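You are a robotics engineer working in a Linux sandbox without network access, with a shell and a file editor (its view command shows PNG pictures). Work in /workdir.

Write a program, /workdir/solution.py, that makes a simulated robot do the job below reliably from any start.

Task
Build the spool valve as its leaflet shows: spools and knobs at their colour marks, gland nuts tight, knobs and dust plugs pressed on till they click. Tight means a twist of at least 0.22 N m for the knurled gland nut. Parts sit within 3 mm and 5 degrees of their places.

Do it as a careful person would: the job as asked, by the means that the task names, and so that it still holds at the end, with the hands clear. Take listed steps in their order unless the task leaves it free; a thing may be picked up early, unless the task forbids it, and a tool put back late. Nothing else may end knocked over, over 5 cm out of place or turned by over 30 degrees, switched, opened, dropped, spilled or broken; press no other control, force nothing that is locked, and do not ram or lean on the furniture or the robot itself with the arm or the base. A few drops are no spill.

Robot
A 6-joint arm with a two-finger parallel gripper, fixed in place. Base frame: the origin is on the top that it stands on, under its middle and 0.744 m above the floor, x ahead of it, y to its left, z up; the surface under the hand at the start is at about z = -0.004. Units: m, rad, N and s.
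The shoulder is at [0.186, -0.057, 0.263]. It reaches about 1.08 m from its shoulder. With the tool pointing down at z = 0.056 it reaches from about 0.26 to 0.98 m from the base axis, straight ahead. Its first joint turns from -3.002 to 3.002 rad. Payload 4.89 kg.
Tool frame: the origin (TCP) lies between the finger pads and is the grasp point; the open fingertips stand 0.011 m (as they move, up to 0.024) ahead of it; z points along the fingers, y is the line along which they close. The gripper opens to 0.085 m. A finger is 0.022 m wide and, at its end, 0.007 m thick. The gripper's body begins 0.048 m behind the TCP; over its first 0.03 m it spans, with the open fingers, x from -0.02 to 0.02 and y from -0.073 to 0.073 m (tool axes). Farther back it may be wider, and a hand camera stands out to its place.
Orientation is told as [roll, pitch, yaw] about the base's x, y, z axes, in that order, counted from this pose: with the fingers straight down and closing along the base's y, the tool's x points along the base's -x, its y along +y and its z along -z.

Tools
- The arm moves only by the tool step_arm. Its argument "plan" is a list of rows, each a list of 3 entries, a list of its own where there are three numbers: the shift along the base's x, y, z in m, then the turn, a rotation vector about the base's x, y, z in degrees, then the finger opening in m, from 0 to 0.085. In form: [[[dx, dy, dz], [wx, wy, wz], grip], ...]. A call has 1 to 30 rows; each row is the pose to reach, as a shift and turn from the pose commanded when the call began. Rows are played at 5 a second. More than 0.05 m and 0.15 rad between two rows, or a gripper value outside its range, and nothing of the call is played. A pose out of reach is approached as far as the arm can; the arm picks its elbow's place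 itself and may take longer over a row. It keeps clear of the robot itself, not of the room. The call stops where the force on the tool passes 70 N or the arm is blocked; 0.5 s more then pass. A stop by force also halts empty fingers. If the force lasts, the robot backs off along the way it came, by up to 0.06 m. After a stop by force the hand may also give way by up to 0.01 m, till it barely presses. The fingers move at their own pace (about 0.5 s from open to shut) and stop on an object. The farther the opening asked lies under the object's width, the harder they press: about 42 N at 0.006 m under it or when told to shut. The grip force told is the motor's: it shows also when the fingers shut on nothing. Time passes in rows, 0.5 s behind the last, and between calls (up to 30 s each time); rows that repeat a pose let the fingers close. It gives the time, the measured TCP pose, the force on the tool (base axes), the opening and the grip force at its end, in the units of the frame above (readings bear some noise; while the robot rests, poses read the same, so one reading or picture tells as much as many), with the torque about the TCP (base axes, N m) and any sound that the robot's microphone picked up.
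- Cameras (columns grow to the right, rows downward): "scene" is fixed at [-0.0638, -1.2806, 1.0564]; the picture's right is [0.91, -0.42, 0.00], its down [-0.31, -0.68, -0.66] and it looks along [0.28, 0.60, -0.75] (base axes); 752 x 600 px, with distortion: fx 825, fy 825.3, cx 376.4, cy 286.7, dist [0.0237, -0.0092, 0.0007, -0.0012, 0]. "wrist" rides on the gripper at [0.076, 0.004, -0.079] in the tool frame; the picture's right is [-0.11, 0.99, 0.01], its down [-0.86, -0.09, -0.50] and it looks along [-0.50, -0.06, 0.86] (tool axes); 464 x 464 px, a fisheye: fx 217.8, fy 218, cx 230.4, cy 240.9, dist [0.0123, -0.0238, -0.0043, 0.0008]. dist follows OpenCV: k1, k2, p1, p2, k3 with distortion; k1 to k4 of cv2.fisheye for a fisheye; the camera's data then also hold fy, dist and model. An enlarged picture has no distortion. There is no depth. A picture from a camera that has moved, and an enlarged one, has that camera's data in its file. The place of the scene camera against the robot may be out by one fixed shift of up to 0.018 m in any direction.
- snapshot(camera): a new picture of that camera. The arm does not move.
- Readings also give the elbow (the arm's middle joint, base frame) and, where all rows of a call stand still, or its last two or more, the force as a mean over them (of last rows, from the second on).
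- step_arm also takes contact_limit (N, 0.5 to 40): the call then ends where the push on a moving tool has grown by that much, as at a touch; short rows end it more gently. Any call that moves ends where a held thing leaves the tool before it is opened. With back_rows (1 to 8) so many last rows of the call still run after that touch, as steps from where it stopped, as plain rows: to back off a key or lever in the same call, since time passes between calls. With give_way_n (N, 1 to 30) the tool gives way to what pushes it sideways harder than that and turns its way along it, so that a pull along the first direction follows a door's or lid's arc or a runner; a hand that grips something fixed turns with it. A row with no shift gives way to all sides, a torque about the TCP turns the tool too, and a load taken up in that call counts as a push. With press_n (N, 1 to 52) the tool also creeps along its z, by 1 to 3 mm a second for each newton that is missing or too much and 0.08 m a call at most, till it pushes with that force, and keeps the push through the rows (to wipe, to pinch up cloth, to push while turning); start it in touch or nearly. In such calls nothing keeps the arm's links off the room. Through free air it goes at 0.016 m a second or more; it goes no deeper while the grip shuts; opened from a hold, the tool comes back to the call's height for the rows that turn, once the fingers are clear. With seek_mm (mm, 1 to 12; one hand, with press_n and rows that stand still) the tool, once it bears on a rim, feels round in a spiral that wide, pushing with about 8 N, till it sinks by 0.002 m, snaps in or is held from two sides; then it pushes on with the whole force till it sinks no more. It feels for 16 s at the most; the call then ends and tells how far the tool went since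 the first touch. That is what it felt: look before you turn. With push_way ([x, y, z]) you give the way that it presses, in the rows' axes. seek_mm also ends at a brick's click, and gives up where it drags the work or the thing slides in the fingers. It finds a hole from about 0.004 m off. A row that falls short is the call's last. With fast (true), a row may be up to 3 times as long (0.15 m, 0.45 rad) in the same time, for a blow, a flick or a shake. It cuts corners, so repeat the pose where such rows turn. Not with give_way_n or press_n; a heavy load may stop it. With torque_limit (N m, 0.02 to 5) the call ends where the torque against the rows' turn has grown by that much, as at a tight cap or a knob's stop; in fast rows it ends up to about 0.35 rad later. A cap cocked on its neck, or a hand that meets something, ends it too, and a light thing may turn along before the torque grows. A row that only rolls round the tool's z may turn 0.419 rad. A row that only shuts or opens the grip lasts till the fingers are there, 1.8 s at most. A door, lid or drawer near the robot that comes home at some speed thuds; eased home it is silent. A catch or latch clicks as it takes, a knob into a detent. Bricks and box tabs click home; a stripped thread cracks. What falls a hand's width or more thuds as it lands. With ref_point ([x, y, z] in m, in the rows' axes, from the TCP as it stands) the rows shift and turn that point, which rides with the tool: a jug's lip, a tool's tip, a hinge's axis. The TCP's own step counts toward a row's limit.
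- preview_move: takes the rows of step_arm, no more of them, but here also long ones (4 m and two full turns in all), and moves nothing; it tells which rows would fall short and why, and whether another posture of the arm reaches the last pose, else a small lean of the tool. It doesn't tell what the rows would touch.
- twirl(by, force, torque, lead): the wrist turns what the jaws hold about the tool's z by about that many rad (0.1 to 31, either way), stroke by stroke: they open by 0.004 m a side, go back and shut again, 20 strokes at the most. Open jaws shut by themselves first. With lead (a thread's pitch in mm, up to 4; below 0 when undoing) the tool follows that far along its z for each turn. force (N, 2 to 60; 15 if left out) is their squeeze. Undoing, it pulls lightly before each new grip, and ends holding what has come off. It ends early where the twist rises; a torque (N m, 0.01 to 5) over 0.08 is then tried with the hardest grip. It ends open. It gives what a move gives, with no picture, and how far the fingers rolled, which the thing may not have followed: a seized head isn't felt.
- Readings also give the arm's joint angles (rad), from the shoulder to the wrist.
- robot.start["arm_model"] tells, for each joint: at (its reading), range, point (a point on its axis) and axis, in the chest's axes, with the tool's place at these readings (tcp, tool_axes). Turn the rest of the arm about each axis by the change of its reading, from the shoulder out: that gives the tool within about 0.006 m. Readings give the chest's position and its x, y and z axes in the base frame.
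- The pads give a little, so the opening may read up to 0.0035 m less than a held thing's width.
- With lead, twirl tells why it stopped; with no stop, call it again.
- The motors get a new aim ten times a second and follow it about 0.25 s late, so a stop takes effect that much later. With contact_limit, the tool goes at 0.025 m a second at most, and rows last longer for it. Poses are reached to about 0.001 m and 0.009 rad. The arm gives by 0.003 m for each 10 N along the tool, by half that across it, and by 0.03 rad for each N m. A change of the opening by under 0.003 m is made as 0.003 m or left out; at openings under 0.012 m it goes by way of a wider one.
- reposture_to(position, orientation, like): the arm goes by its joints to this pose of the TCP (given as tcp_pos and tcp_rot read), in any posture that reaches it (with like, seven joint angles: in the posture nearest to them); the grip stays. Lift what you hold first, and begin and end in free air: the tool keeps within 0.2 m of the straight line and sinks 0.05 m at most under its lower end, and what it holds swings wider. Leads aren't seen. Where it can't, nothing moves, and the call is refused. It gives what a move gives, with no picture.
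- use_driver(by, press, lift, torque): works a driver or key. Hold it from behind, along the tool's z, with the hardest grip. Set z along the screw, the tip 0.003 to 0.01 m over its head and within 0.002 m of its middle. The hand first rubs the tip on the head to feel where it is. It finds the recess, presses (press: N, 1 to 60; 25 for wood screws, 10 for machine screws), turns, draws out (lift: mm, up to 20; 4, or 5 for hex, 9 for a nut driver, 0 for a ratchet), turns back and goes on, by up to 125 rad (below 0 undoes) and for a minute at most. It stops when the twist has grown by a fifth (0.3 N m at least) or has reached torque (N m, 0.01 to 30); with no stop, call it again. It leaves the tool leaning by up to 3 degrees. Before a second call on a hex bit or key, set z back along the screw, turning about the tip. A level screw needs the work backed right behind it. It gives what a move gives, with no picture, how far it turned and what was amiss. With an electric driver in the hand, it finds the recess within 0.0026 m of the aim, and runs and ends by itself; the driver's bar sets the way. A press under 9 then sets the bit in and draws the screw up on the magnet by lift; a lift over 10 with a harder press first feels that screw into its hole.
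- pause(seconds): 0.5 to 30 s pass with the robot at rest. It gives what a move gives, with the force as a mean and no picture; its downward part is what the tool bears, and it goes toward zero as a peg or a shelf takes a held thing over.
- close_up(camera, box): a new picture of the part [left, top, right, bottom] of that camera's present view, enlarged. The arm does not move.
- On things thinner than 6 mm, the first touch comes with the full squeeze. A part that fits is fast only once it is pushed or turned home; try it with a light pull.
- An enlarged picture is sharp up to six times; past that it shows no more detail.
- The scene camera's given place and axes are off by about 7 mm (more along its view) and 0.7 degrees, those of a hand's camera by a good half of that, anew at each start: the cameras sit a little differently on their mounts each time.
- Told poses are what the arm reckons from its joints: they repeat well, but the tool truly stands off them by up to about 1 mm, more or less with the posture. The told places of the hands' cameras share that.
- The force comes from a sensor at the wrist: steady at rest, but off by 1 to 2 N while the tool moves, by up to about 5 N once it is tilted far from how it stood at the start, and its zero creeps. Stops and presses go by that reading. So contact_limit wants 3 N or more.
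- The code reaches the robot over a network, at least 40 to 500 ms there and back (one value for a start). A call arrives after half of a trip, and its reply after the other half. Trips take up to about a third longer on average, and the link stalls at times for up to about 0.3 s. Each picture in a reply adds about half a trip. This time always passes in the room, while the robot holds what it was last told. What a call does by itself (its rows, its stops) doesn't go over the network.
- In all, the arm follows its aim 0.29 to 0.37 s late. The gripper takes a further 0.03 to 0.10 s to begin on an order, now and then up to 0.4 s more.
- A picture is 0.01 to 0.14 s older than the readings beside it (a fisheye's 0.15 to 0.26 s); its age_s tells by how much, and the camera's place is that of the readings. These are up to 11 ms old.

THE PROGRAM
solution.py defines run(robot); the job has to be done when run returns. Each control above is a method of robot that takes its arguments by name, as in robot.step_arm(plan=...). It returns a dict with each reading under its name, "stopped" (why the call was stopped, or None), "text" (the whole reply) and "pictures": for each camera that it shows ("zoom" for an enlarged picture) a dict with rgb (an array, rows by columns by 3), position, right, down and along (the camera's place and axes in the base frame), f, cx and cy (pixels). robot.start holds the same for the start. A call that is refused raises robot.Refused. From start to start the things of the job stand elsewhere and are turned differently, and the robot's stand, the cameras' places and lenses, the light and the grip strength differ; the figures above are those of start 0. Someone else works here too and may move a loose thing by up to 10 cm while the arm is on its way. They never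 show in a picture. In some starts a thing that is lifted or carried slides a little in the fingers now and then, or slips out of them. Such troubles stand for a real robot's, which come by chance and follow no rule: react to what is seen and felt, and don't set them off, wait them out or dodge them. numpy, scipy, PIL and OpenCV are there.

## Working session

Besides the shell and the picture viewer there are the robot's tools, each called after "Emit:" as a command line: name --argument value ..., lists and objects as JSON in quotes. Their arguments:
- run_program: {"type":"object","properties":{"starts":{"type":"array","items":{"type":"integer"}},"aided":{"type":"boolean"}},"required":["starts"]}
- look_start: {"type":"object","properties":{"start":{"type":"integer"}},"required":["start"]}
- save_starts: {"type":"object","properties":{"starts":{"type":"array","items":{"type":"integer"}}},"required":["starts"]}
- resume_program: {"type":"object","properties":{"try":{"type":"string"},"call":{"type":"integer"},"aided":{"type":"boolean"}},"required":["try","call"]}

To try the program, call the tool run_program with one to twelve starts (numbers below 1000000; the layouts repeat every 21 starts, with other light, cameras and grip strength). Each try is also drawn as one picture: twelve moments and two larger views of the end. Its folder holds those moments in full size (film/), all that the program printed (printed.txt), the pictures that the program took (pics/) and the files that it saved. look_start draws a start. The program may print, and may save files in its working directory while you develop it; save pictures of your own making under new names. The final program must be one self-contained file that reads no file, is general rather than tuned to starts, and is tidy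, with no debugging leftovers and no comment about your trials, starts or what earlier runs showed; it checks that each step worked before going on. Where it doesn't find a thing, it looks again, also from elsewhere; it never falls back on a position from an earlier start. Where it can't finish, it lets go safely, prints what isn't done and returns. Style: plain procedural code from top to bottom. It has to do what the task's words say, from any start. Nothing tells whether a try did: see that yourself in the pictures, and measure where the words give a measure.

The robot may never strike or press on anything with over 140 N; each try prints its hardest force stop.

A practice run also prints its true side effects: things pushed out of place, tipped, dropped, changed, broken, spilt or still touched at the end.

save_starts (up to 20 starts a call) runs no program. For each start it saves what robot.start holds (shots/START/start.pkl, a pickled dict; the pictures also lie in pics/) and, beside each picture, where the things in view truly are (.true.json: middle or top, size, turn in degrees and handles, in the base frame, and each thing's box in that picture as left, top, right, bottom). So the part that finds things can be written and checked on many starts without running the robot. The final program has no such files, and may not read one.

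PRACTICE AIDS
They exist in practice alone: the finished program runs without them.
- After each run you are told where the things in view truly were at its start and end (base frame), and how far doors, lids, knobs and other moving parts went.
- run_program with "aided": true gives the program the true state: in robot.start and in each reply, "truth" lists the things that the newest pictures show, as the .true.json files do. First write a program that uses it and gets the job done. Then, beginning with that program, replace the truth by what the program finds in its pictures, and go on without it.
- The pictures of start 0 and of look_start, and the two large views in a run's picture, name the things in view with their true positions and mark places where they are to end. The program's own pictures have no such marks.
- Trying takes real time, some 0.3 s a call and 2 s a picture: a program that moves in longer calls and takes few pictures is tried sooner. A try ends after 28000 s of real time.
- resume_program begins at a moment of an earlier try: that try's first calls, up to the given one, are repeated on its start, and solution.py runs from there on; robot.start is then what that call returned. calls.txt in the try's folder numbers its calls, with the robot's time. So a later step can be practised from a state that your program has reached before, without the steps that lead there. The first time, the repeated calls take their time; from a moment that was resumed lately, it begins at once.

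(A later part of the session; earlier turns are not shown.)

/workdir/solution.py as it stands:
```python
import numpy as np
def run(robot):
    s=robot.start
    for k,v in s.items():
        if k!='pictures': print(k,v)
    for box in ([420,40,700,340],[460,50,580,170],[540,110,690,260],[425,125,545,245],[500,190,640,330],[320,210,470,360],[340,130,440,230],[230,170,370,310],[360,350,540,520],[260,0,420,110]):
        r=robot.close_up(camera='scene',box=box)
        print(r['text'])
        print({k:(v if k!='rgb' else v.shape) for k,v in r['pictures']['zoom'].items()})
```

View /workdir/v/a.png

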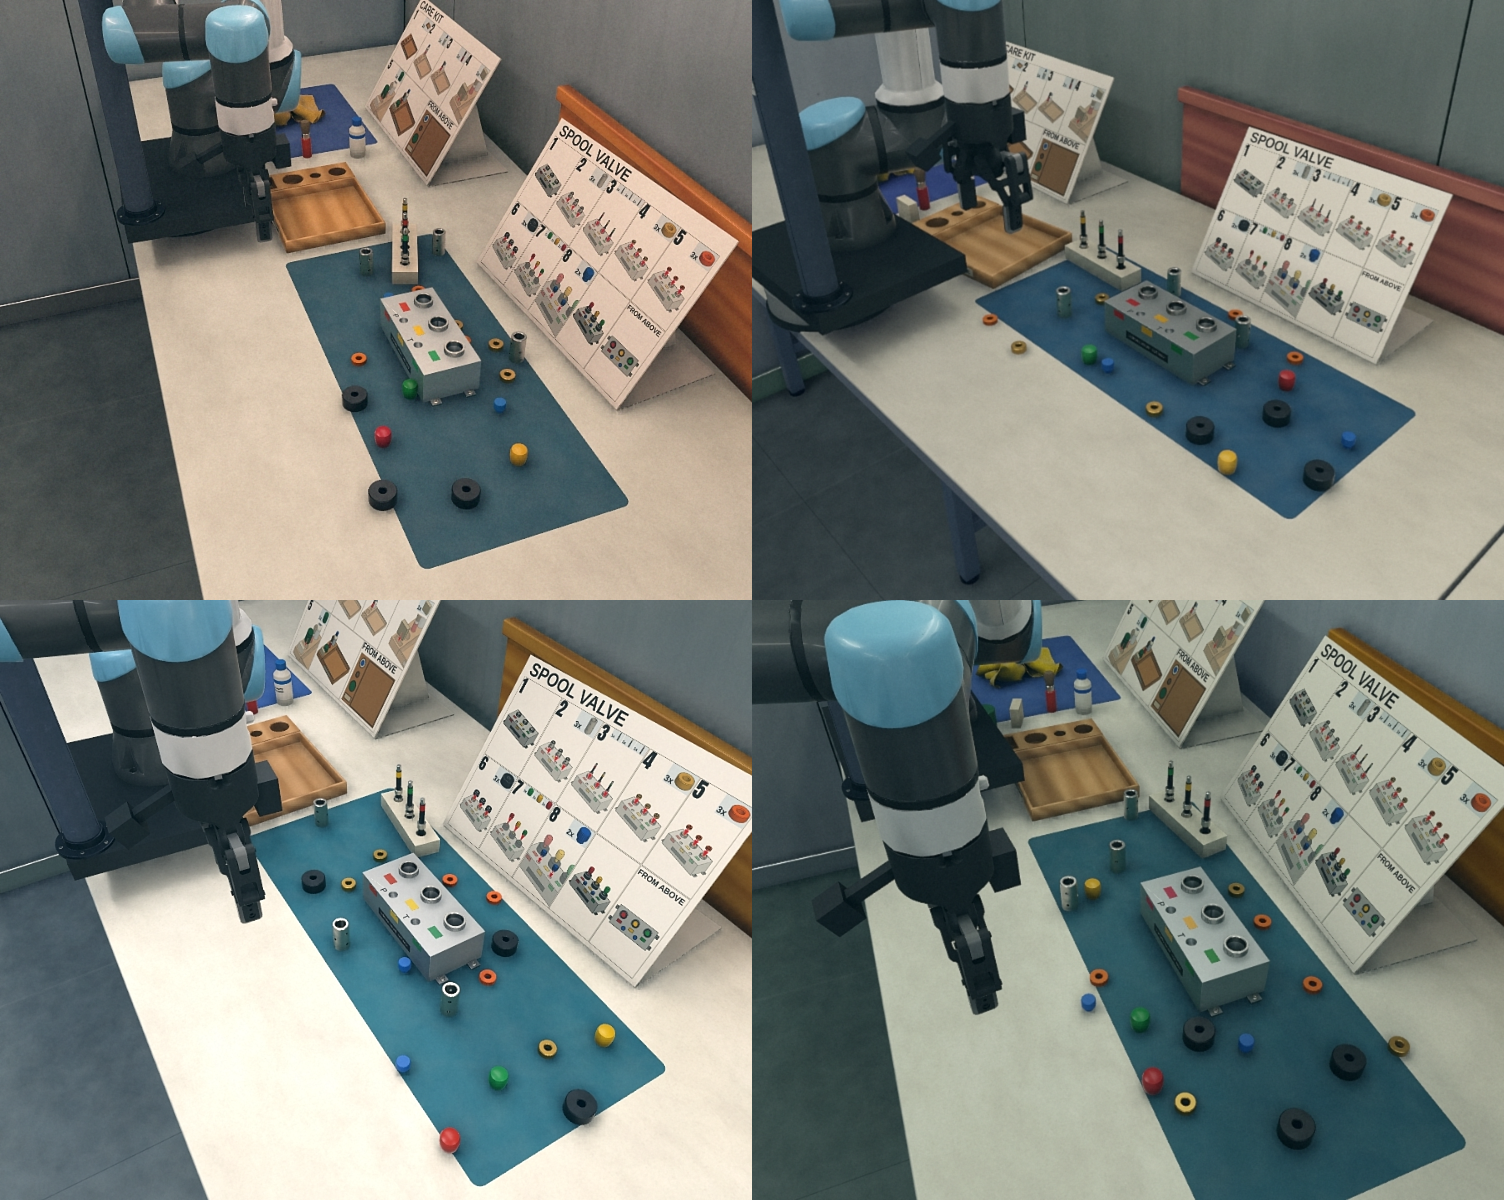

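View /workdir/v/b.png

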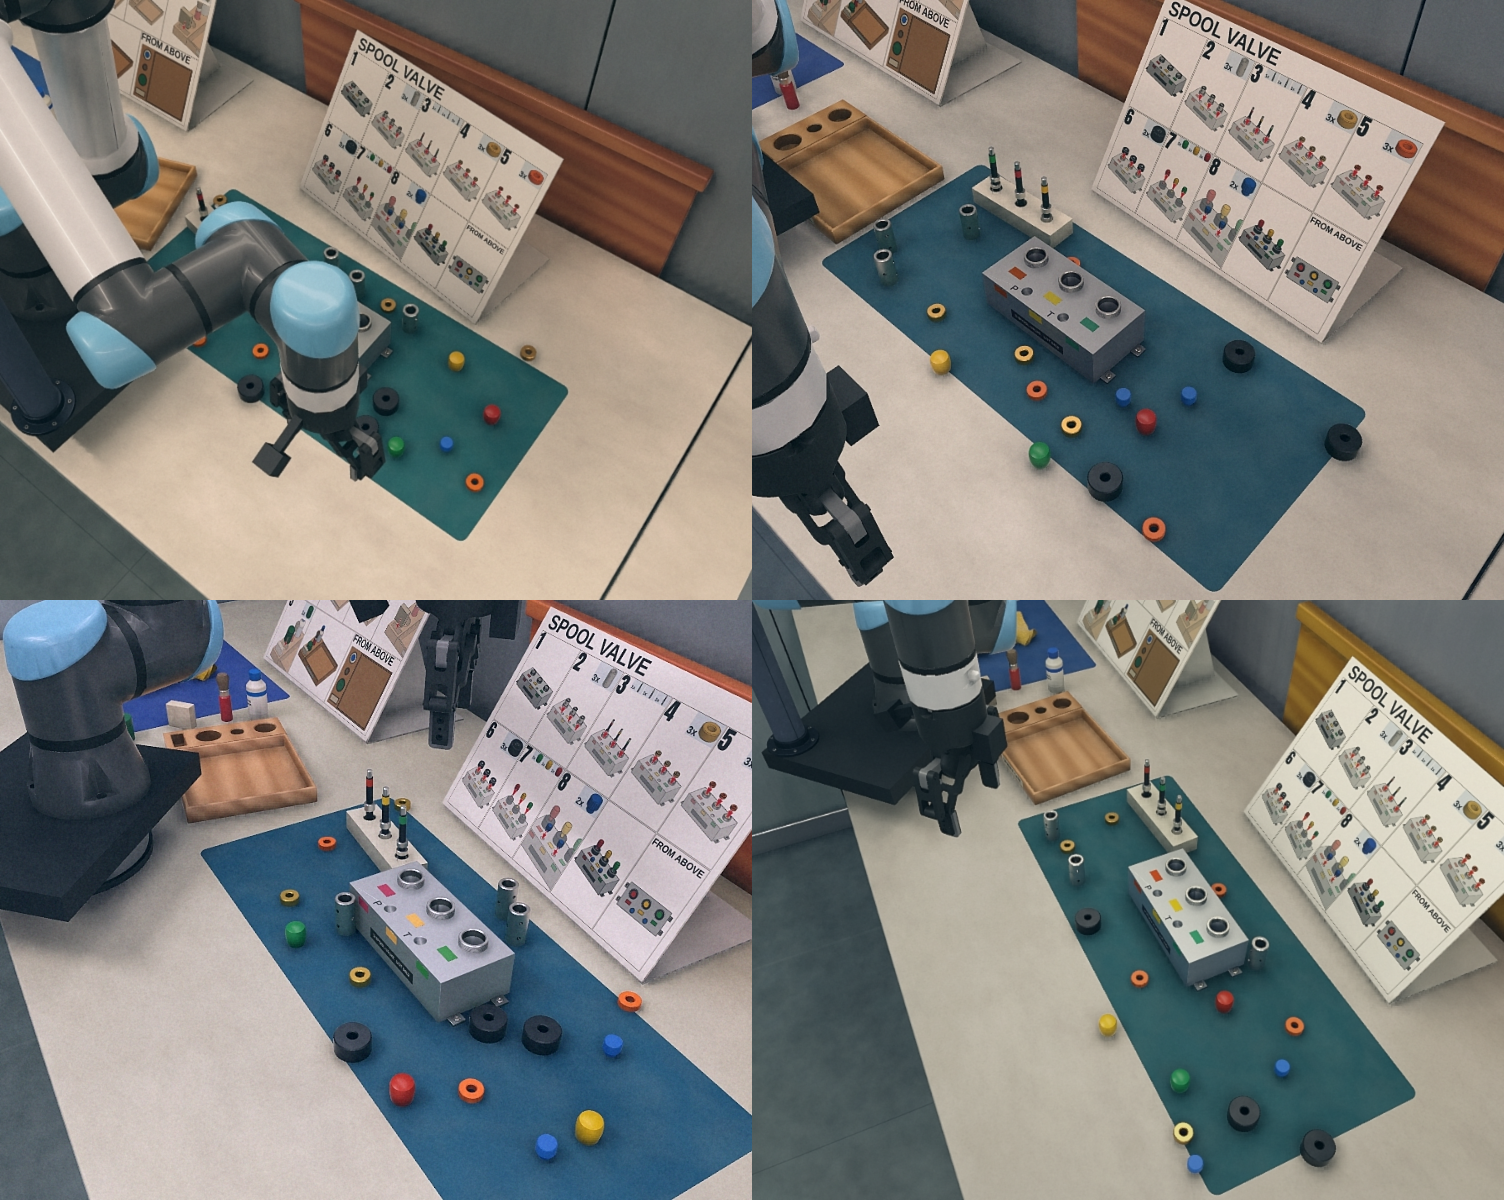

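```bash
cd /workdir; python3 -c "
import cv2,numpy as np,json,pickle
out=[]
for i in range(10):
    s=pickle.load(open(f'shots/{i}/start.pkl','rb'))
    p=s['pictures']['scene']
    t=json.load(open(f'shots/{i}/pics/000_scene.true.json'))['things']
    z=t[0]['foot_top_z'][0]
    res=0.003
    xs=1.15-np.arange(450)*res; ys=0.45-np.arange(480)*res
    X,Y=np.meshgrid(xs,ys,indexing='ij')
    P=np.stack([X,Y,np.full_like(X,z)],-1)-p['position']
    a=P@p['along']; u=p['cx']+p['f']*(P@p['right'])/a; v=p['cy']+p['f']*(P@p['down'])/a
    im=cv2.remap(p['rgb'][...,::-1].copy(),u.astype('f4'),v.astype('f4'),1)
    px=lambda x,y:(int((0.45-y)/res),int((1.15-x)/res))
    for x in t: cv2.circle(im,px(*x['centre'][:2]),4,(255,0,255),1)
    cv2.circle(im,px(0,0),6,(0,0,255),2);cv2.circle(im,px(0.06,0),3,(0,255,255),2); cv2.circle(im,px(*s['tcp_pos'][:2]),6,(0,255,0),2)
    cv2.putText(im,str(i),(10,30),0,1,(255,255,255),2)
    out.append(im)
    print(i,s['joint angles'],s['chest position'],s['chest axes'],s['arm_model']['point'][0], s['elbow'])
out+= [out[0]*0]*2
cv2.imwrite('v/a.png',np.vstack([np.hstack(out[k:k+4]) for k in (0,4,8)]))
"; cat runs/002_start0/calls.txt
```

```text
0 [-1.998, 0.197, 0.0, 1.716, 1.911, 1.571, -1.998] [-0.0001, 0.0, 0.2631] [[1.0, -0.0002, 0.0], [0.0002, 1.0, 0.0], [0.0, 0.0, 1.0]] [0.06, 0.0, 0.0] [0.032, -0.0789, 0.68]
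1 [-1.778, 0.14, 0.0, 1.88, 2.021, 1.571, -1.777] [-0.0001, -0.0001, 0.2628] [[1.0, 0.0001, 0.0], [-0.0001, 1.0, 0.0], [0.0, 0.0, 1.0]] [0.06, 0.0, 0.0] [0.0549, -0.0599, 0.684]
2 [-1.93, 0.033, 0.0, 1.831, 1.866, 1.573, -1.93] [0.0001, -0.0001, 0.2631] [[1.0, 0.0, 0.0], [0.0, 1.0, 0.0], [0.0, 0.0, 1.0]] [0.06, 0.0, 0.0] [0.062, -0.0159, 0.6882]
3 [-1.784, 0.218, 0.0, 1.686, 1.906, 1.573, -1.782] [-0.0001, -0.0002, 0.2631] [[1.0, 0.0, 0.0], [0.0, 1.0, 0.0], [0.0, 0.0, 1.0]] [0.06, 0.0, 0.0] [0.0468, -0.092, 0.678]
4 [-1.918, 0.737, 0.0, 0.991, 1.728, 1.571, -1.92] [-0.0001, -0.0001, 0.2628] [[1.0, 0.0, 0.0], [0.0, 1.0, 0.0], [0.0, 0.0, 1.0]] [0.06, 0.0, 0.0] [-0.031, -0.271, 0.578]
5 [-1.799, 0.255, 0.0, 1.772, 2.028, 1.571, -1.799] [0.0001, -0.0001, 0.2632] [[1.0, -0.0003, 0.0], [0.0003, 1.0, 0.0], [0.0, 0.0, 1.0]] [0.06, 0.0, 0.0] [0.0431, -0.1061, 0.6739]
6 [-1.979, 0.74, 0.0, 0.942, 1.682, 1.571, -1.981] [0.0, -0.0002, 0.2632] [[1.0, 0.0002, 0.0], [-0.0002, 1.0, 0.0], [0.0, 0.0, 1.0]] [0.06, 0.0, 0.0] [-0.0482, -0.266, 0.577]
7 [-0.454, 0.002, 0.0, 1.948, 1.948, 1.571, -0.454] [-0.0002, -0.0001, 0.2631] [[1.0, -0.0001, 0.0], [0.0001, 1.0, 0.0], [0.0, 0.0, 1.0]] [0.06, 0.0, 0.0] [0.0641, 0.006, 0.6881]
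8 [-1.037, 0.117, 0.0, 1.84, 1.957, 1.569, -1.037] [0.0, 0.0001, 0.263] [[1.0, 0.0, 0.0], [0.0, 1.0, 0.0], [0.0, 0.0, 1.0]] [0.06, 0.0, 0.0] [0.091, -0.0389, 0.6851]
9 [-0.993, 0.209, 0.0, 1.676, 1.887, 1.571, -0.993] [0.0001, 0.0, 0.263] [[1.0, 0.0, 0.0], [0.0, 1.0, 0.0], [0.0, 0.0, 1.0]] [0.06, 0.0, 0.0] [0.1141, -0.0699, 0.6789]
1 0.1 s close_up
2 0.3 s close_up
3 0.4 s close_up
4 0.6 s close_up
5 0.8 s close_up
6 1.0 s close_up
7 1.1 s close_up
8 1.3 s close_up
9 1.5 s close_up
10 1.7 s close_up
```

View /workdir/v/a.png

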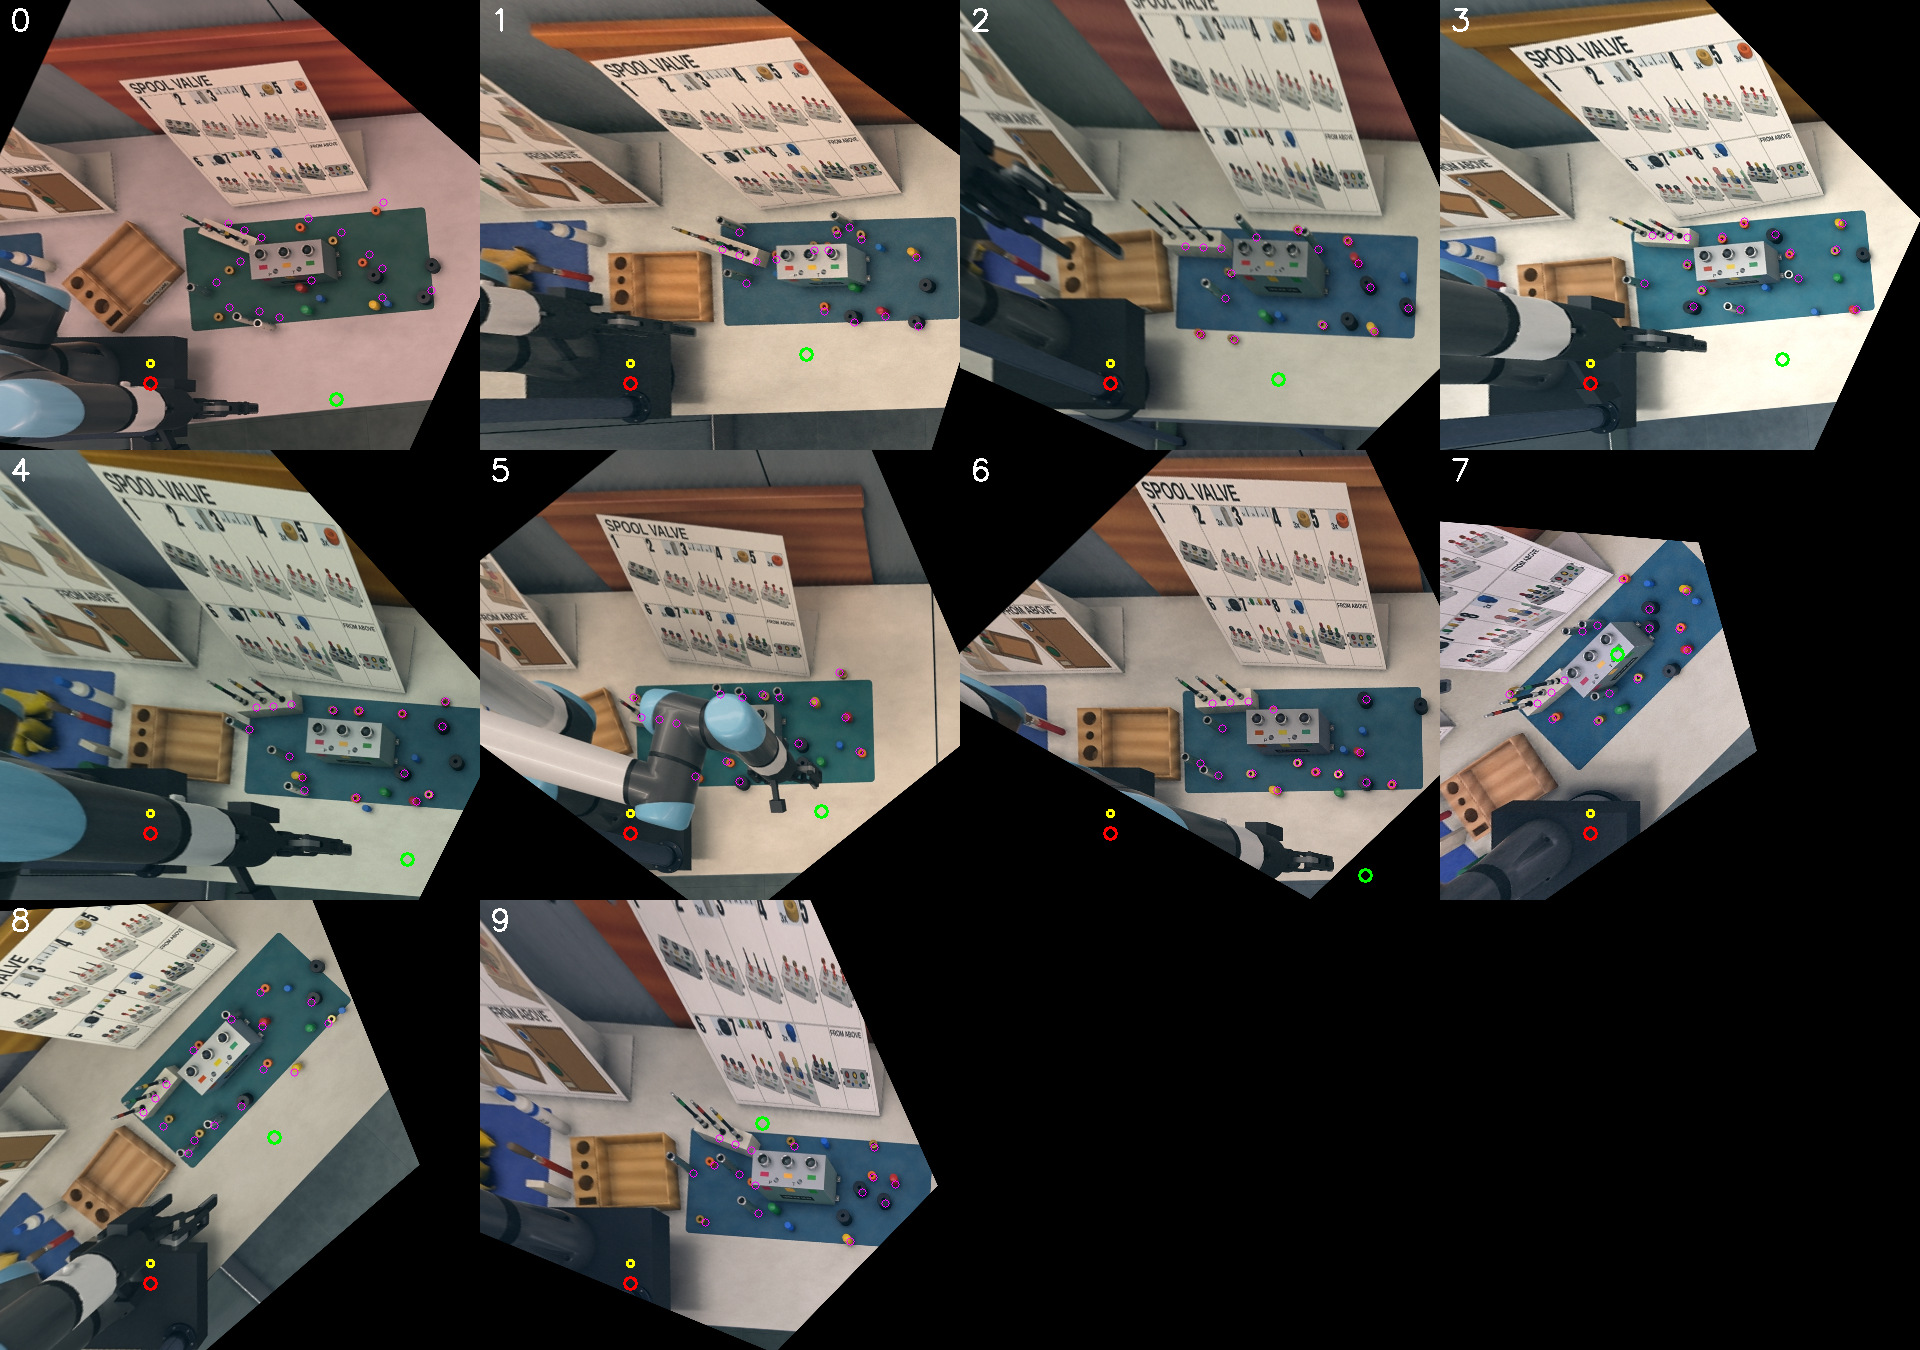

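View /workdir/runs/002_start0/film.png

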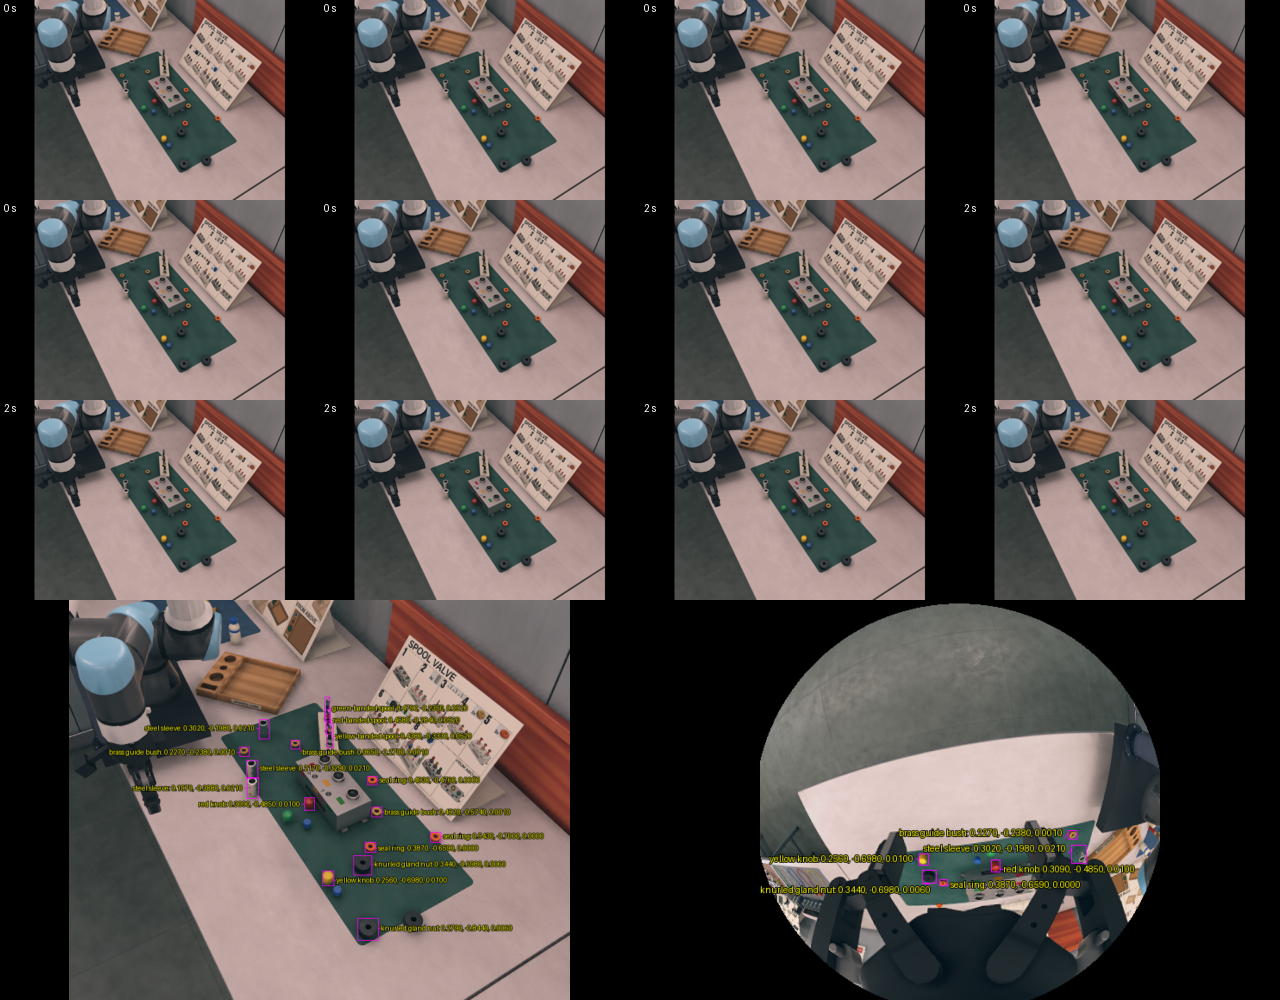

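```bash
cd /workdir; mkdir -p dev; cat > dev/lib0.py <<'E'
import numpy as np, cv2, time, pickle
from scipy.spatial.transform import Rotation as Rot
R0=np.diag([-1.,1.,-1.])
S={}
def note(r,show=True):
    if 'tcp_pos' in r: S['r']=r
    if show: print('   ',r['text'].replace('\n',' | ').split('| joint')[0], '||', r['text'].split('chest axes')[-1].split(']]')[-1].replace('\n',' | '), 'stopped:',r['stopped'], list(r.get('pictures',{})))
    return r
def pos(): return np.array(S['r']['tcp_pos'])
def rot(): return Rot.from_euler('xyz',S['r']['tcp_rot'])
def yawrot(d): return Rot.from_euler('z',d,degrees=True)
def go(robot,p,R=None,g=None,step=0.04,show=True,hold=0,**kw):
    if g is not None: S['g']=g
    d=np.array(p)-pos()
    w=np.zeros(3) if R is None else (R*rot().inv()).as_rotvec()
    n=int(max(1,np.ceil(np.linalg.norm(d)/step),np.ceil(np.linalg.norm(w)/0.14)))
    n=min(n,30-hold)
    plan=[[(d*k/n).tolist(),np.degrees(w*k/n).tolist(),S['g']] for k in range(1,n+1)]
    plan+=[plan[-1]]*hold
    t=time.time()
    r=robot.step_arm(plan=plan,**kw)
    if show: print('go',np.round(p,4),kw,'%.1fs'%(time.time()-t))
    return note(r,show)
def rel(robot,d,w=(0,0,0),g=None,n=1,hold=0,**kw):
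    if g is not None: S['g']=g
    d=np.array(d,float);w=np.array(w,float)
    plan=[[(d*k/n).tolist(),(w*k/n).tolist(),S['g']] for k in range(1,n+1)]
    plan+=[plan[-1]]*hold
    t=time.time()
    r=robot.step_arm(plan=plan,**kw)
    print('rel',d,w,S['g'],kw,'%.1fs'%(time.time()-t))
    return note(r)
def proj(c,P):
    P=np.asarray(P,float)-c['position']
    x,y,z=P@c['right'],P@c['down'],P@c['along']
    if c.get('model')=='fisheye':
        r=np.hypot(x,y); t=np.arctan2(r,z);k=c['dist']
        s=t*(1+k[0]*t**2+k[1]*t**4+k[2]*t**6+k[3]*t**8)/np.maximum(r,1e-9)
        x,y=x*s,y*s
    else:
        x,y=x/z,y/z
        if 'dist' in c:
            k=c['dist'];q=x*x+y*y;s=1+k[0]*q+k[1]*q*q+k[4]*q**3
            x,y=x*s+2*k[2]*x*y+k[3]*(q+2*x*x),y*s+k[2]*(q+2*y*y)+2*k[3]*x*y
    return np.stack([c['cx']+c['f']*x,c['cy']+c.get('fy',c['f'])*y],-1)
def init(robot):
    note(robot.start); S['g']=0.085
def meta(p): return {k:(v if k!='rgb' else v.shape) for k,v in p.items()}
E
cat dev/lib0.py > solution.py; cat >> solution.py <<'E'
def run(robot):
    init(robot)
    r=go(robot,[0.40,-0.47,0.22],yawrot(0))
    print(r['text']); print(r.keys())
    t=time.time(); r=robot.snapshot(camera='wrist'); print(time.time()-t, r['text'], r.keys(), meta(r['pictures']['wrist']))
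    print(r.get('truth'))
    for box in ([132,60,332,260],[182,100,282,200],[194,120,270,196],[50,50,414,414],[0,150,150,300],[100,100,400,200],[220,150,240,170]):
        t=time.time()
        try: r=robot.close_up(camera='wrist',box=box)
        except robot.Refused as e: print(e); continue
        print(time.time()-t, box, r['text'], r.keys(), meta(r['pictures']['zoom']))
        print(r.get('truth'))
    for k in range(4):
        go(robot,[0.42,-0.47,0.14],yawrot(0))
    for k in range(5): rel(robot,[0.0002,0,0])
    for k in range(5): rel(robot,[-0.0002,0,0])
    for k in range(3): rel(robot,[0,0,0],[0.2,0,0])
    rel(robot,[0,0,0],hold=4)
    r=robot.snapshot(camera='wrist')
    print(r.get('truth'))
    r=robot.close_up(camera='wrist',box=[170,150,290,270])
    print(r.get('truth'))
    r=robot.close_up(camera='scene',box=[300,100,500,330])
    print(r.get('truth'))
E
```

```text
(no output)
```

Emit:
run_program --starts '[0]' --aided true

```text
start 0: the program ran to its end; ended at 24 s after 30 calls; force stops 0; side effects: none; picture: runs/003_start0/film.png
truly, at the start (base frame, m): steel sleeve middle [0.302, -0.198, 0.021], turned -122.0 degrees; brass guide bush middle [0.365, -0.27, 0.001], turned 87.0 degrees; seal ring middle [0.493, -0.476, 0.0], turned 166.0 degrees; red-banded spool middle [0.458, -0.284, 0.052], turned 12.0 degrees; steel sleeve middle [0.197, -0.388, 0.021], turned -59.0 degrees; brass guide bush middle [0.452, -0.574, 0.001], turned -69.0 degrees; seal ring middle [0.387, -0.659, 0.0], turned -107.0 degrees; yellow-banded spool middle [0.438, -0.333, 0.052], turned -106.0 degrees; steel sleeve middle [0.217, -0.329, 0.021], turned 73.0 degrees; brass guide bush middle [0.227, -0.238, 0.001], turned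 16.0 degrees; seal ring middle [0.543, -0.7, 0.0], turned 35.0 degrees; green-banded spool middle [0.479, -0.235, 0.052], turned 93.0 degrees; knurled gland nut middle [0.279, -0.844, 0.006], turned 167.0 degrees; red knob middle [0.309, -0.485, 0.01], turned -132.0 degrees; knurled gland nut middle [0.344, -0.698, 0.006], turned 63.0 degrees; yellow knob middle [0.256, -0.698, 0.01], turned -57.0 degrees
truly, at the end (base frame, m): steel sleeve middle [0.302, -0.198, 0.021], turned -122.0 degrees; brass guide bush middle [0.365, -0.27, 0.001], turned 87.0 degrees; seal ring middle [0.493, -0.476, 0.0], turned 166.0 degrees; red-banded spool middle [0.458, -0.284, 0.052], turned 12.0 degrees; steel sleeve middle [0.197, -0.388, 0.021], turned -59.0 degrees; brass guide bush middle [0.452, -0.574, 0.001], turned -69.0 degrees; seal ring middle [0.387, -0.659, 0.0], turned -107.0 degrees; yellow-banded spool middle [0.438, -0.333, 0.052], turned -106.0 degrees; steel sleeve middle [0.217, -0.329, 0.021], turned 73.0 degrees; brass guide bush middle [0.227, -0.238, 0.001], turned 16.0 degrees; seal ring middle [0.543, -0.7, 0.0], turned 35.0 degrees; green-banded spool middle [0.479, -0.235, 0.052], turned 93.0 degrees; knurled gland nut middle [0.279, -0.844, 0.006], turned 167.0 degrees; red knob middle [0.309, -0.485, 0.01], turned -132.0 degrees; knurled gland nut middle [0.344, -0.698, 0.006], turned 63.0 degrees; yellow knob middle [0.256, -0.698, 0.01], turned -57.0 degrees
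0.016]}, {'name': 'yellow knob', 'centre': [0.256, -0.698, 0.01], 'size': [0.025, 0.025, 0.027], 'yaw': -57.0, 'tilt': 0, 'foot_top_z': [-0.004, 0.023]}]
[{'name': 'steel sleeve', 'centre': [0.302, -0.198, 0.021], 'size': [0.024, 0.024, 0.05], 'yaw': -122.0, 'tilt': 0, 'foot_top_z': [-0.004, 0.046]}, {'name': 'brass guide bush', 'centre': [0.365, -0.27, 0.001], 'size': [0.024, 0.024, 0.011], 'yaw': 87.0, 'tilt': 0, 'foot_top_z': [-0.004, 0.007]}, {'name': 'seal ring', 'centre': [0.493, -0.476, 0.0], 'size': [0.024, 0.024, 0.009], 'yaw': 166.0, 'tilt': 0, 'foot_top_z': [-0.004, 0.005]}, {'name': 'red-banded spool', 'centre': [0.458, -0.284, 0.052], 'size': [0.015, 0.015, 0.1], 'yaw': 12.0, 'tilt': 0, 'foot_top_z': [0.002, 0.101]}, {'name': 'steel sleeve', 'centre': [0.197, -0.388, 0.021], 'size': [0.024, 0.024, 0.05], 'yaw': -59.0, 'tilt': 0, 'foot_top_z': [-0.004, 0.046]}, {'name': 'brass guide bush', 'centre': [0.452, -0.574, 0.001], 'size': [0.024, 0.024, 0.011], 'yaw': -69.0, 'tilt': 0, 'foot_top_z': [-0.004, 0.007]}, {'name': 'seal ring', 'centre': [0.387, -0.659, 0.0], 'size': [0.024, 0.024, 0.009], 'yaw': -107.0, 'tilt': 0, 'foot_top_z': [-0.004, 0.005]}, {'name': 'yellow-banded spool', 'centre': [0.438, -0.333, 0.052], 'size': [0.015, 0.015, 0.1], 'yaw': -106.0, 'tilt': 0, 'foot_top_z': [0.002, 0.101]}, {'name': 'steel sleeve', 'centre': [0.217, -0.329, 0.021], 'size': [0.024, 0.024, 0.05], 'yaw': 73.0, 'tilt': 0, 'foot_top_z': [-0.004, 0.046]}, {'name': 'brass guide bush', 'centre': [0.227, -0.238, 0.001], 'size': [0.024, 0.024, 0.011], 'yaw': 16.0, 'tilt': 0, 'foot_top_z': [-0.004, 0.007]}, {'name': 'seal ring', 'centre': [0.543, -0.7, 0.0], 'size': [0.024, 0.024, 0.009], 'yaw': 35.0, 'tilt': 0, 'foot_top_z': [-0.004, 0.005]}, {'name': 'green-banded spool', 'centre':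 [0.479, -0.235, 0.052], 'size': [0.015, 0.015, 0.1], 'yaw': 93.0, 'tilt': 0, 'foot_top_z': [0.002, 0.101]}, {'name': 'knurled gland nut', 'centre': [0.279, -0.844, 0.006], 'size': [0.04, 0.04, 0.02], 'yaw': 167.0, 'tilt': 0, 'foot_top_z': [-0.004, 0.016]}, {'name': 'red knob', 'centre': [0.309, -0.485, 0.01], 'size': [0.025, 0.025, 0.027], 'yaw': -132.0, 'tilt': 0, 'foot_top_z': [-0.004, 0.023]}, {'name': 'knurled gland nut', 'centre': [0.344, -0.698, 0.006], 'size': [0.04, 0.04, 0.02], 'yaw': 63.0, 'tilt': 0, 'foot_top_z': [-0.004, 0.016]}, {'name': 'yellow knob', 'centre': [0.256, -0.698, 0.01], 'size': [0.025, 0.025, 0.027], 'yaw': -57.0, 'tilt': 0, 'foot_top_z': [-0.004, 0.023]}]
```

```bash
cd /workdir; python3 - <<'E'
for l in open('runs/003_start0/printed.txt'):
    if l.startswith("[{'name"):
        print('TRUTH',[ (x['name']) for x in eval(l)][-4:],len(eval(l)))
    else: print(l[:700].rstrip())
E
ls runs/003_start0/pics | tr '\n' ' '; cat runs/003_start0/calls.txt | cut -c1-150 | head -20
```

```text
    clock: 0.0 | tcp_pos: [-0.0477, -0.5584, 0.3064] | tcp_rot: [0.002, 0.0, 0.0] | ft_force: [0.0, 0.0, 0.0] | wrist_torque: [0.0, 0.0, 0.0] | finger_gap: 0.0853 | grasp_force: 0.1  ||  stopped: None ['scene', 'wrist']
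go [ 0.4  -0.47  0.22] {} 1.7s
    clock: 3.2 | tcp_pos: [0.4005, -0.4695, 0.2194] | tcp_rot: [0.002, 0.004, 0.0] | ft_force: [-0.5, 0.0, 0.1] | wrist_torque: [-0.04, -0.08, 0.0] | finger_gap: 0.0853 | grasp_force: 0.1  ||  stopped: None []
clock: 3.2
tcp_pos: [0.4005, -0.4695, 0.2194]
tcp_rot: [0.002, 0.004, 0.0]
ft_force: [-0.5, 0.0, 0.1]
wrist_torque: [-0.04, -0.08, 0.0]
finger_gap: 0.0853
grasp_force: 0.1
joint angles: [-1.176, 0.314, 0.0, 1.808, 2.121, 1.573, -1.176]
elbow: [0.117, -0.1189, 0.6673]
joints allow a turn about the tool's z of: [4.189, -1.745]
chest position: [-0.0001, 0.0, 0.2631]
chest axes: [[1.0, 0.0001, 0.0], [-0.0001, 1.0, 0.0], [0.0, 0.0, 1.0]]
dict_keys(['stopped', 'text', 'clock', 'tcp_pos', 'tcp_rot', 'ft_force', 'wrist_torque', 'finger_gap', 'grasp_force', 'joint angles', 'elbow', "joints allow a turn about the tool's z of", 'chest position', 'chest axes', 'truth', 'pictures'])
0.7426860332489014 taken dict_keys(['stopped', 'text', 'taken', 'truth', 'pictures']) {'position': array([ 0.3238, -0.4653,  0.2993]), 'right': array([ 0.1052,  0.9944, -0.006 ]), 'down': array([ 0.8599, -0.088 ,  0.5028]), 'along': array([ 0.4995, -0.0581, -0.8644]), 'f': 217.8, 'cx': 230.4, 'cy': 240.9, 'fy': 218.0, 'dist': array([ 0.0123, -0.0238, -0.0043,  0.0008]), 'model': 'fisheye', 'age_s': 0.212, 'rgb': (464, 464, 3)}
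TRUTH ['knurled gland nut', 'red knob', 'knurled gland nut', 'yellow knob'] 16
0.5355899333953857 [132, 60, 332, 260] 1.54 times; it has an f, cx and cy of its own dict_keys(['stopped', 'text', '1.54 times; it has an f, cx and cy of its own', 'truth', 'pictures']) {'position': array([ 0.3236, -0.4654,  0.2992]), 'right': array([ 0.1053,  0.9944, -0.0057]), 'down': array([ 0.8594, -0.0881,  0.5036]), 'along': array([ 0.5003, -0.058 , -0.8639]), 'f': 335.9, 'cx': 227.1, 'cy': 426.6, 'age_s': 0.226, 'rgb': (464, 464, 3)}
TRUTH ['knurled gland nut', 'red knob', 'knurled gland nut', 'yellow knob'] 16
0.5171360969543457 [182, 100, 282, 200] 3.66 times; it has an f, cx and cy of its own dict_keys(['stopped', 'text', '3.66 times; it has an f, cx and cy of its own', 'truth', 'pictures']) {'position': array([ 0.3235, -0.4655,  0.2992]), 'right': array([ 0.1052,  0.9944, -0.0058]), 'down': array([ 0.8592, -0.088 ,  0.504 ]), 'along': array([ 0.5007, -0.0581, -0.8637]), 'f': 796.6, 'cx': 224.4, 'cy': 615.0, 'age_s': 0.23, 'rgb': (464, 464, 3)}
TRUTH ['knurled gland nut', 'red knob', 'knurled gland nut', 'yellow knob'] 16
0.4893660545349121 [194, 120, 270, 196] 5.10 times; it has an f, cx and cy of its own dict_keys(['stopped', 'text', '5.10 times; it has an f, cx and cy of its own', 'truth', 'pictures']) {'position': array([ 0.3234, -0.4655,  0.2993]), 'right': array([ 0.1053,  0.9944, -0.0058]), 'down': array([ 0.8591, -0.088 ,  0.5041]), 'along': array([ 0.5008, -0.0581, -0.8637]), 'f': 1111.5, 'cx': 222.4, 'cy': 696.2, 'age_s': 0.211, 'rgb': (464, 464, 3)}
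TRUTH ['knurled gland nut', 'red knob', 'knurled gland nut', 'yellow knob'] 16
0.5798890590667725 [50, 50, 414, 414] 0.50 times; it has an f, cx and cy of its own dict_keys(['stopped', 'text', '0.50 times; it has an f, cx and cy of its own', 'truth', 'pictures']) {'position': array([ 0.3234, -0.4655,  0.2993]), 'right': array([ 0.1053,  0.9944, -0.0058]), 'down': array([ 0.8591, -0.088 ,  0.5041]), 'along': array([ 0.5008, -0.0582, -0.8637]), 'f': 108.2, 'cx': 231.8, 'cy': 231.8, 'age_s': 0.225, 'rgb': (464, 464, 3)}
TRUTH ['knurled gland nut', 'red knob', 'knurled gland nut', 'yellow knob'] 16
0.4810619354248047 [0, 150, 150, 300] 0.50 times; it has an f, cx and cy of its own dict_keys(['stopped', 'text', '0.50 times; it has an f, cx and cy of its own', 'truth', 'pictures']) {'position': array([ 0.3234, -0.4655,  0.2993]), 'right': array([ 0.1053,  0.9944, -0.0058]), 'down': array([ 0.8591, -0.088 ,  0.504 ]), 'along': array([ 0.5007, -0.0582, -0.8637]), 'f': 108.2, 'cx': 231.8, 'cy': 231.8, 'age_s': 0.219, 'rgb': (464, 464, 3)}
TRUTH ['knurled gland nut', 'red knob', 'knurled gland nut', 'yellow knob'] 16
0.4898490905761719 [100, 100, 400, 200] 1.01 times; it has an f, cx and cy of its own dict_keys(['stopped', 'text', '1.01 times; it has an f, cx and cy of its own', 'truth', 'pictures']) {'position': array([ 0.3234, -0.4655,  0.2993]), 'right': array([ 0.1053,  0.9944, -0.0059]), 'down': array([ 0.8592, -0.088 ,  0.504 ]), 'along': array([ 0.5007, -0.0582, -0.8637]), 'f': 219.3, 'cx': 182.6, 'cy': 369.4, 'age_s': 0.199, 'rgb': (464, 464, 3)}
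TRUTH ['knurled gland nut', 'red knob', 'knurled gland nut', 'yellow knob'] 16
0.48260998725891113 [220, 150, 240, 170] 7.95 times; it has an f, cx and cy of its own dict_keys(['stopped', 'text', '7.95 times; it has an f, cx and cy of its own', 'truth', 'pictures']) {'position': array([ 0.3233, -0.4655,  0.2993]), 'right': array([ 0.1053,  0.9944, -0.0059]), 'down': array([ 0.8592, -0.088 ,  0.504 ]), 'along': array([ 0.5007, -0.0582, -0.8637]), 'f': 1730.9, 'cx': 235.0, 'cy': 906.5, 'age_s': 0.213, 'rgb': (464, 464, 3)}
TRUTH ['knurled gland nut', 'red knob', 'knurled gland nut', 'yellow knob'] 16
go [ 0.42 -0.47  0.14] {} 0.9s
    clock: 6.0 | tcp_pos: [0.42, -0.4709, 0.1402] | tcp_rot: [0.0, -0.005, 0.0] | ft_force: [0.0, -0.1, 0.6] | wrist_torque: [0.02, 0.0, 0.02] | finger_gap: 0.0853 | grasp_force: 0.0  ||  stopped: None []
go [ 0.42 -0.47  0.14] {} 0.9s
    clock: 7.0 | tcp_pos: [0.42, -0.4696, 0.1398] | tcp_rot: [-0.005, 0.004, 0.0] | ft_force: [0.2, 0.0, 0.5] | wrist_torque: [0.02, 0.0, 0.01] | finger_gap: 0.0853 | grasp_force: 0.1  ||  stopped: None []
go [ 0.42 -0.47  0.14] {} 0.6s
    clock: 8.0 | tcp_pos: [0.42, -0.4697, 0.1399] | tcp_rot: [0.003, -0.004, 0.0] | ft_force: [0.0, 0.0, 0.8] | wrist_torque: [-0.02, -0.01, 0.0] | finger_gap: 0.0853 | grasp_force: 0.1  ||  stopped: None []
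go [ 0.42 -0.47  0.14] {} 0.6s
    clock: 9.0 | tcp_pos: [0.4198, -0.4708, 0.141] | tcp_rot: [-0.003, 0.002, 0.0] | ft_force: [-0.1, 0.1, 0.2] | wrist_torque: [0.0, -0.05, 0.0] | finger_gap: 0.0853 | grasp_force: 0.0  ||  stopped: None []
rel [0.0002 0.     0.    ] [0. 0. 0.] 0.085 {} 0.6s
    clock: 10.0 | tcp_pos: [0.4199, -0.4706, 0.1407] | tcp_rot: [-0.003, 0.002, 0.0] | ft_force: [0.0, 0.1, 0.2] | wrist_torque: [-0.01, -0.04, 0.01] | finger_gap: 0.0853 | grasp_force: 0.0  ||  stopped: None []
rel [0.0002 0.     0.    ] [0. 0. 0.] 0.085 {} 0.6s
    clock: 11.0 | tcp_pos: [0.4199, -0.4706, 0.1408] | tcp_rot: [-0.003, 0.002, 0.0] | ft_force: [0.0, 0.1, 0.2] | wrist_torque: [-0.01, -0.04, 0.01] | finger_gap: 0.0853 | grasp_force: 0.0  ||  stopped: None []
rel [0.0002 0.     0.    ] [0. 0. 0.] 0.085 {} 0.9s
    clock: 12.0 | tcp_pos: [0.4199, -0.4706, 0.1408] | tcp_rot: [-0.003, 0.002, 0.0] | ft_force: [0.0, 0.1, 0.2] | wrist_torque: [0.0, -0.03, 0.01] | finger_gap: 0.0853 | grasp_force: 0.1  ||  stopped: None []
rel [0.0002 0.     0.    ] [0. 0. 0.] 0.085 {} 0.6s
    clock: 13.0 | tcp_pos: [0.4209, -0.4701, 0.1406] | tcp_rot: [-0.003, 0.002, 0.0] | ft_force: [-0.1, -0.3, 0.1] | wrist_torque: [0.05, -0.03, 0.01] | finger_gap: 0.0853 | grasp_force: 0.1  ||  stopped: None []
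rel [0.0002 0.     0.    ] [0. 0. 0.] 0.085 {} 0.6s
    clock: 14.0 | tcp_pos: [0.4206, -0.4703, 0.1406] | tcp_rot: [-0.003, 0.002, 0.0] | ft_force: [-0.1, -0.2, -0.1] | wrist_torque: [0.03, -0.03, 0.01] | finger_gap: 0.0853 | grasp_force: 0.0  ||  stopped: None []
rel [-0.0002  0.      0.    ] [0. 0. 0.] 0.085 {} 0.6s
    clock: 15.0 | tcp_pos: [0.4206, -0.4703, 0.1406] | tcp_rot: [-0.003, 0.002, 0.0] | ft_force: [0.1, -0.3, 0.0] | wrist_torque: [0.05, 0.0, 0.01] | finger_gap: 0.0853 | grasp_force: 0.0  ||  stopped: None []
rel [-0.0002  0.      0.    ] [0. 0. 0.] 0.085 {} 0.6s
    clock: 16.0 | tcp_pos: [0.4206, -0.4703, 0.1406] | tcp_rot: [-0.003, 0.002, 0.0] | ft_force: [-0.1, -0.2, 0.1] | wrist_torque: [0.04, -0.03, 0.01] | finger_gap: 0.0853 | grasp_force: 0.1  ||  stopped: None []
rel [-0.0002  0.      0.    ] [0. 0. 0.] 0.085 {} 0.5s
    clock: 17.0 | tcp_pos: [0.4206, -0.4703, 0.1406] | tcp_rot: [-0.003, 0.002, 0.0] | ft_force: [0.0, -0.3, 0.0] | wrist_torque: [0.05, -0.01, 0.01] | finger_gap: 0.0853 | grasp_force: 0.0  ||  stopped: None []
rel [-0.0002  0.      0.    ] [0. 0. 0.] 0.085 {} 1.0s
    clock: 18.0 | tcp_pos: [0.4196, -0.47, 0.1408] | tcp_rot: [-0.003, 0.0, 0.0] | ft_force: [-0.1, 0.1, 0.1] | wrist_torque: [0.0, -0.02, -0.01] | finger_gap: 0.0853 | grasp_force: 0.1  ||  stopped: None []
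rel [-0.0002  0.      0.    ] [0. 0. 0.] 0.085 {} 0.6s
    clock: 19.0 | tcp_pos: [0.4196, -0.47, 0.1408] | tcp_rot: [-0.003, 0.002, 0.0] | ft_force: [-0.1, -0.2, 0.2] | wrist_torque: [0.03, -0.03, 0.0] | finger_gap: 0.0853 | grasp_force: 0.1  ||  stopped: None []
rel [0. 0. 0.] [0.2 0.  0. ] 0.085 {} 0.5s
    clock: 20.0 | tcp_pos: [0.4196, -0.4699, 0.1408] | tcp_rot: [0.004, -0.004, 0.0] | ft_force: [-0.2, -0.2, 0.1] | wrist_torque: [0.04, -0.02, 0.0] | finger_gap: 0.0853 | grasp_force: 0.1  ||  stopped: None []
rel [0. 0. 0.] [0.2 0.  0. ] 0.085 {} 0.6s
    clock: 21.0 | tcp_pos: [0.4196, -0.4701, 0.1408] | tcp_rot: [0.004, -0.004, 0.0] | ft_force: [-0.1, -0.2, 0.2] | wrist_torque: [0.04, -0.01, 0.0] | finger_gap: 0.0853 | grasp_force: 0.0  ||  stopped: None []
rel [0. 0. 0.] [0.2 0.  0. ] 0.085 {} 0.6s
    clock: 22.0 | tcp_pos: [0.4195, -0.4701, 0.1407] | tcp_rot: [0.007, 0.005, 0.0] | ft_force: [-0.1, -0.2, 0.1] | wrist_torque: [0.04, -0.03, 0.0] | finger_gap: 0.0853 | grasp_force: 0.0  ||  stopped: None []
rel [0. 0. 0.] [0. 0. 0.] 0.085 {} 1.3s
    clock: 23.8 | tcp_pos: [0.4197, -0.4701, 0.1408] | tcp_rot: [0.007, 0.005, 0.0] | ft_force: [0.2, -0.3, 0.2] | mean force: [-0.1, -0.18, 0.14] | wrist_torque: [0.04, 0.01, 0.0] | finger_gap: 0.0853 | grasp_force: 0.1  ||  stopped: None []
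TRUTH ['knurled gland nut', 'red knob', 'knurled gland nut', 'yellow knob'] 16
TRUTH ['knurled gland nut', 'red knob', 'knurled gland nut', 'yellow knob'] 16
TRUTH ['knurled gland nut', 'red knob', 'knurled gland nut', 'yellow knob'] 16
000_scene.json 000_scene.png 000_wrist.json 000_wrist.png 002_wrist.json 002_wrist.png 003_zoom.json 003_zoom.png 004_zoom.json 004_zoom.png 005_zoom.json 005_zoom.png 006_zoom.json 006_zoom.png 007_zoom.json 007_zoom.png 008_zoom.json 008_zoom.png 009_zoom.json 009_zoom.png 032_wrist.json 032_wrist.png 033_zoom.json 033_zoom.png 034_zoom.json 034_zoom.png 1 3.2 s step_arm
2 3.3 s snapshot
3 3.5 s close_up
4 3.6 s close_up
5 3.8 s close_up
6 4.0 s close_up
7 4.2 s close_up
8 4.3 s close_up
9 4.5 s close_up
10 6.0 s step_arm
11 7.0 s step_arm
12 8.0 s step_arm
13 9.0 s step_arm
14 10.0 s step_arm
15 11.0 s step_arm
16 12.0 s step_arm
17 13.0 s step_arm
18 14.0 s step_arm
19 15.0 s step_arm
20 16.0 s step_arm
```

```bash
cd /workdir; cat > dev/mont.py <<'E'
import sys,cv2,numpy as np,glob
def mont(files,out,cols=3,size=None):
    ims=[]
    for f in files:
        im=cv2.imread(f) if isinstance(f,str) else f
        if size: im=cv2.resize(im,(size*im.shape[1]//im.shape[0],size),interpolation=cv2.INTER_AREA)
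        if isinstance(f,str): cv2.putText(im,f.split('/')[-1][:-4],(3,14),0,0.5,(0,255,255),1)
        ims.append(im)
    H=max(i.shape[0] for i in ims);W=max(i.shape[1] for i in ims)
    cols=min(cols,len(ims))
    rows=-(-len(ims)//cols)
    o=np.zeros((rows*H,cols*W,3),'u1')
    for k,i in enumerate(ims): o[k//cols*H:k//cols*H+i.shape[0],k%cols*W:k%cols*W+i.shape[1]]=i
    cv2.imwrite(out,o)
if __name__=='__main__':
    mont(sys.argv[4:],sys.argv[1],int(sys.argv[2]),int(sys.argv[3]) or None)
E
python3 dev/mont.py v/a.png 3 0 runs/003_start0/pics/{002_wrist,003_zoom,004_zoom,005_zoom,032_wrist,033_zoom}.png
```

```text
(no output)
```

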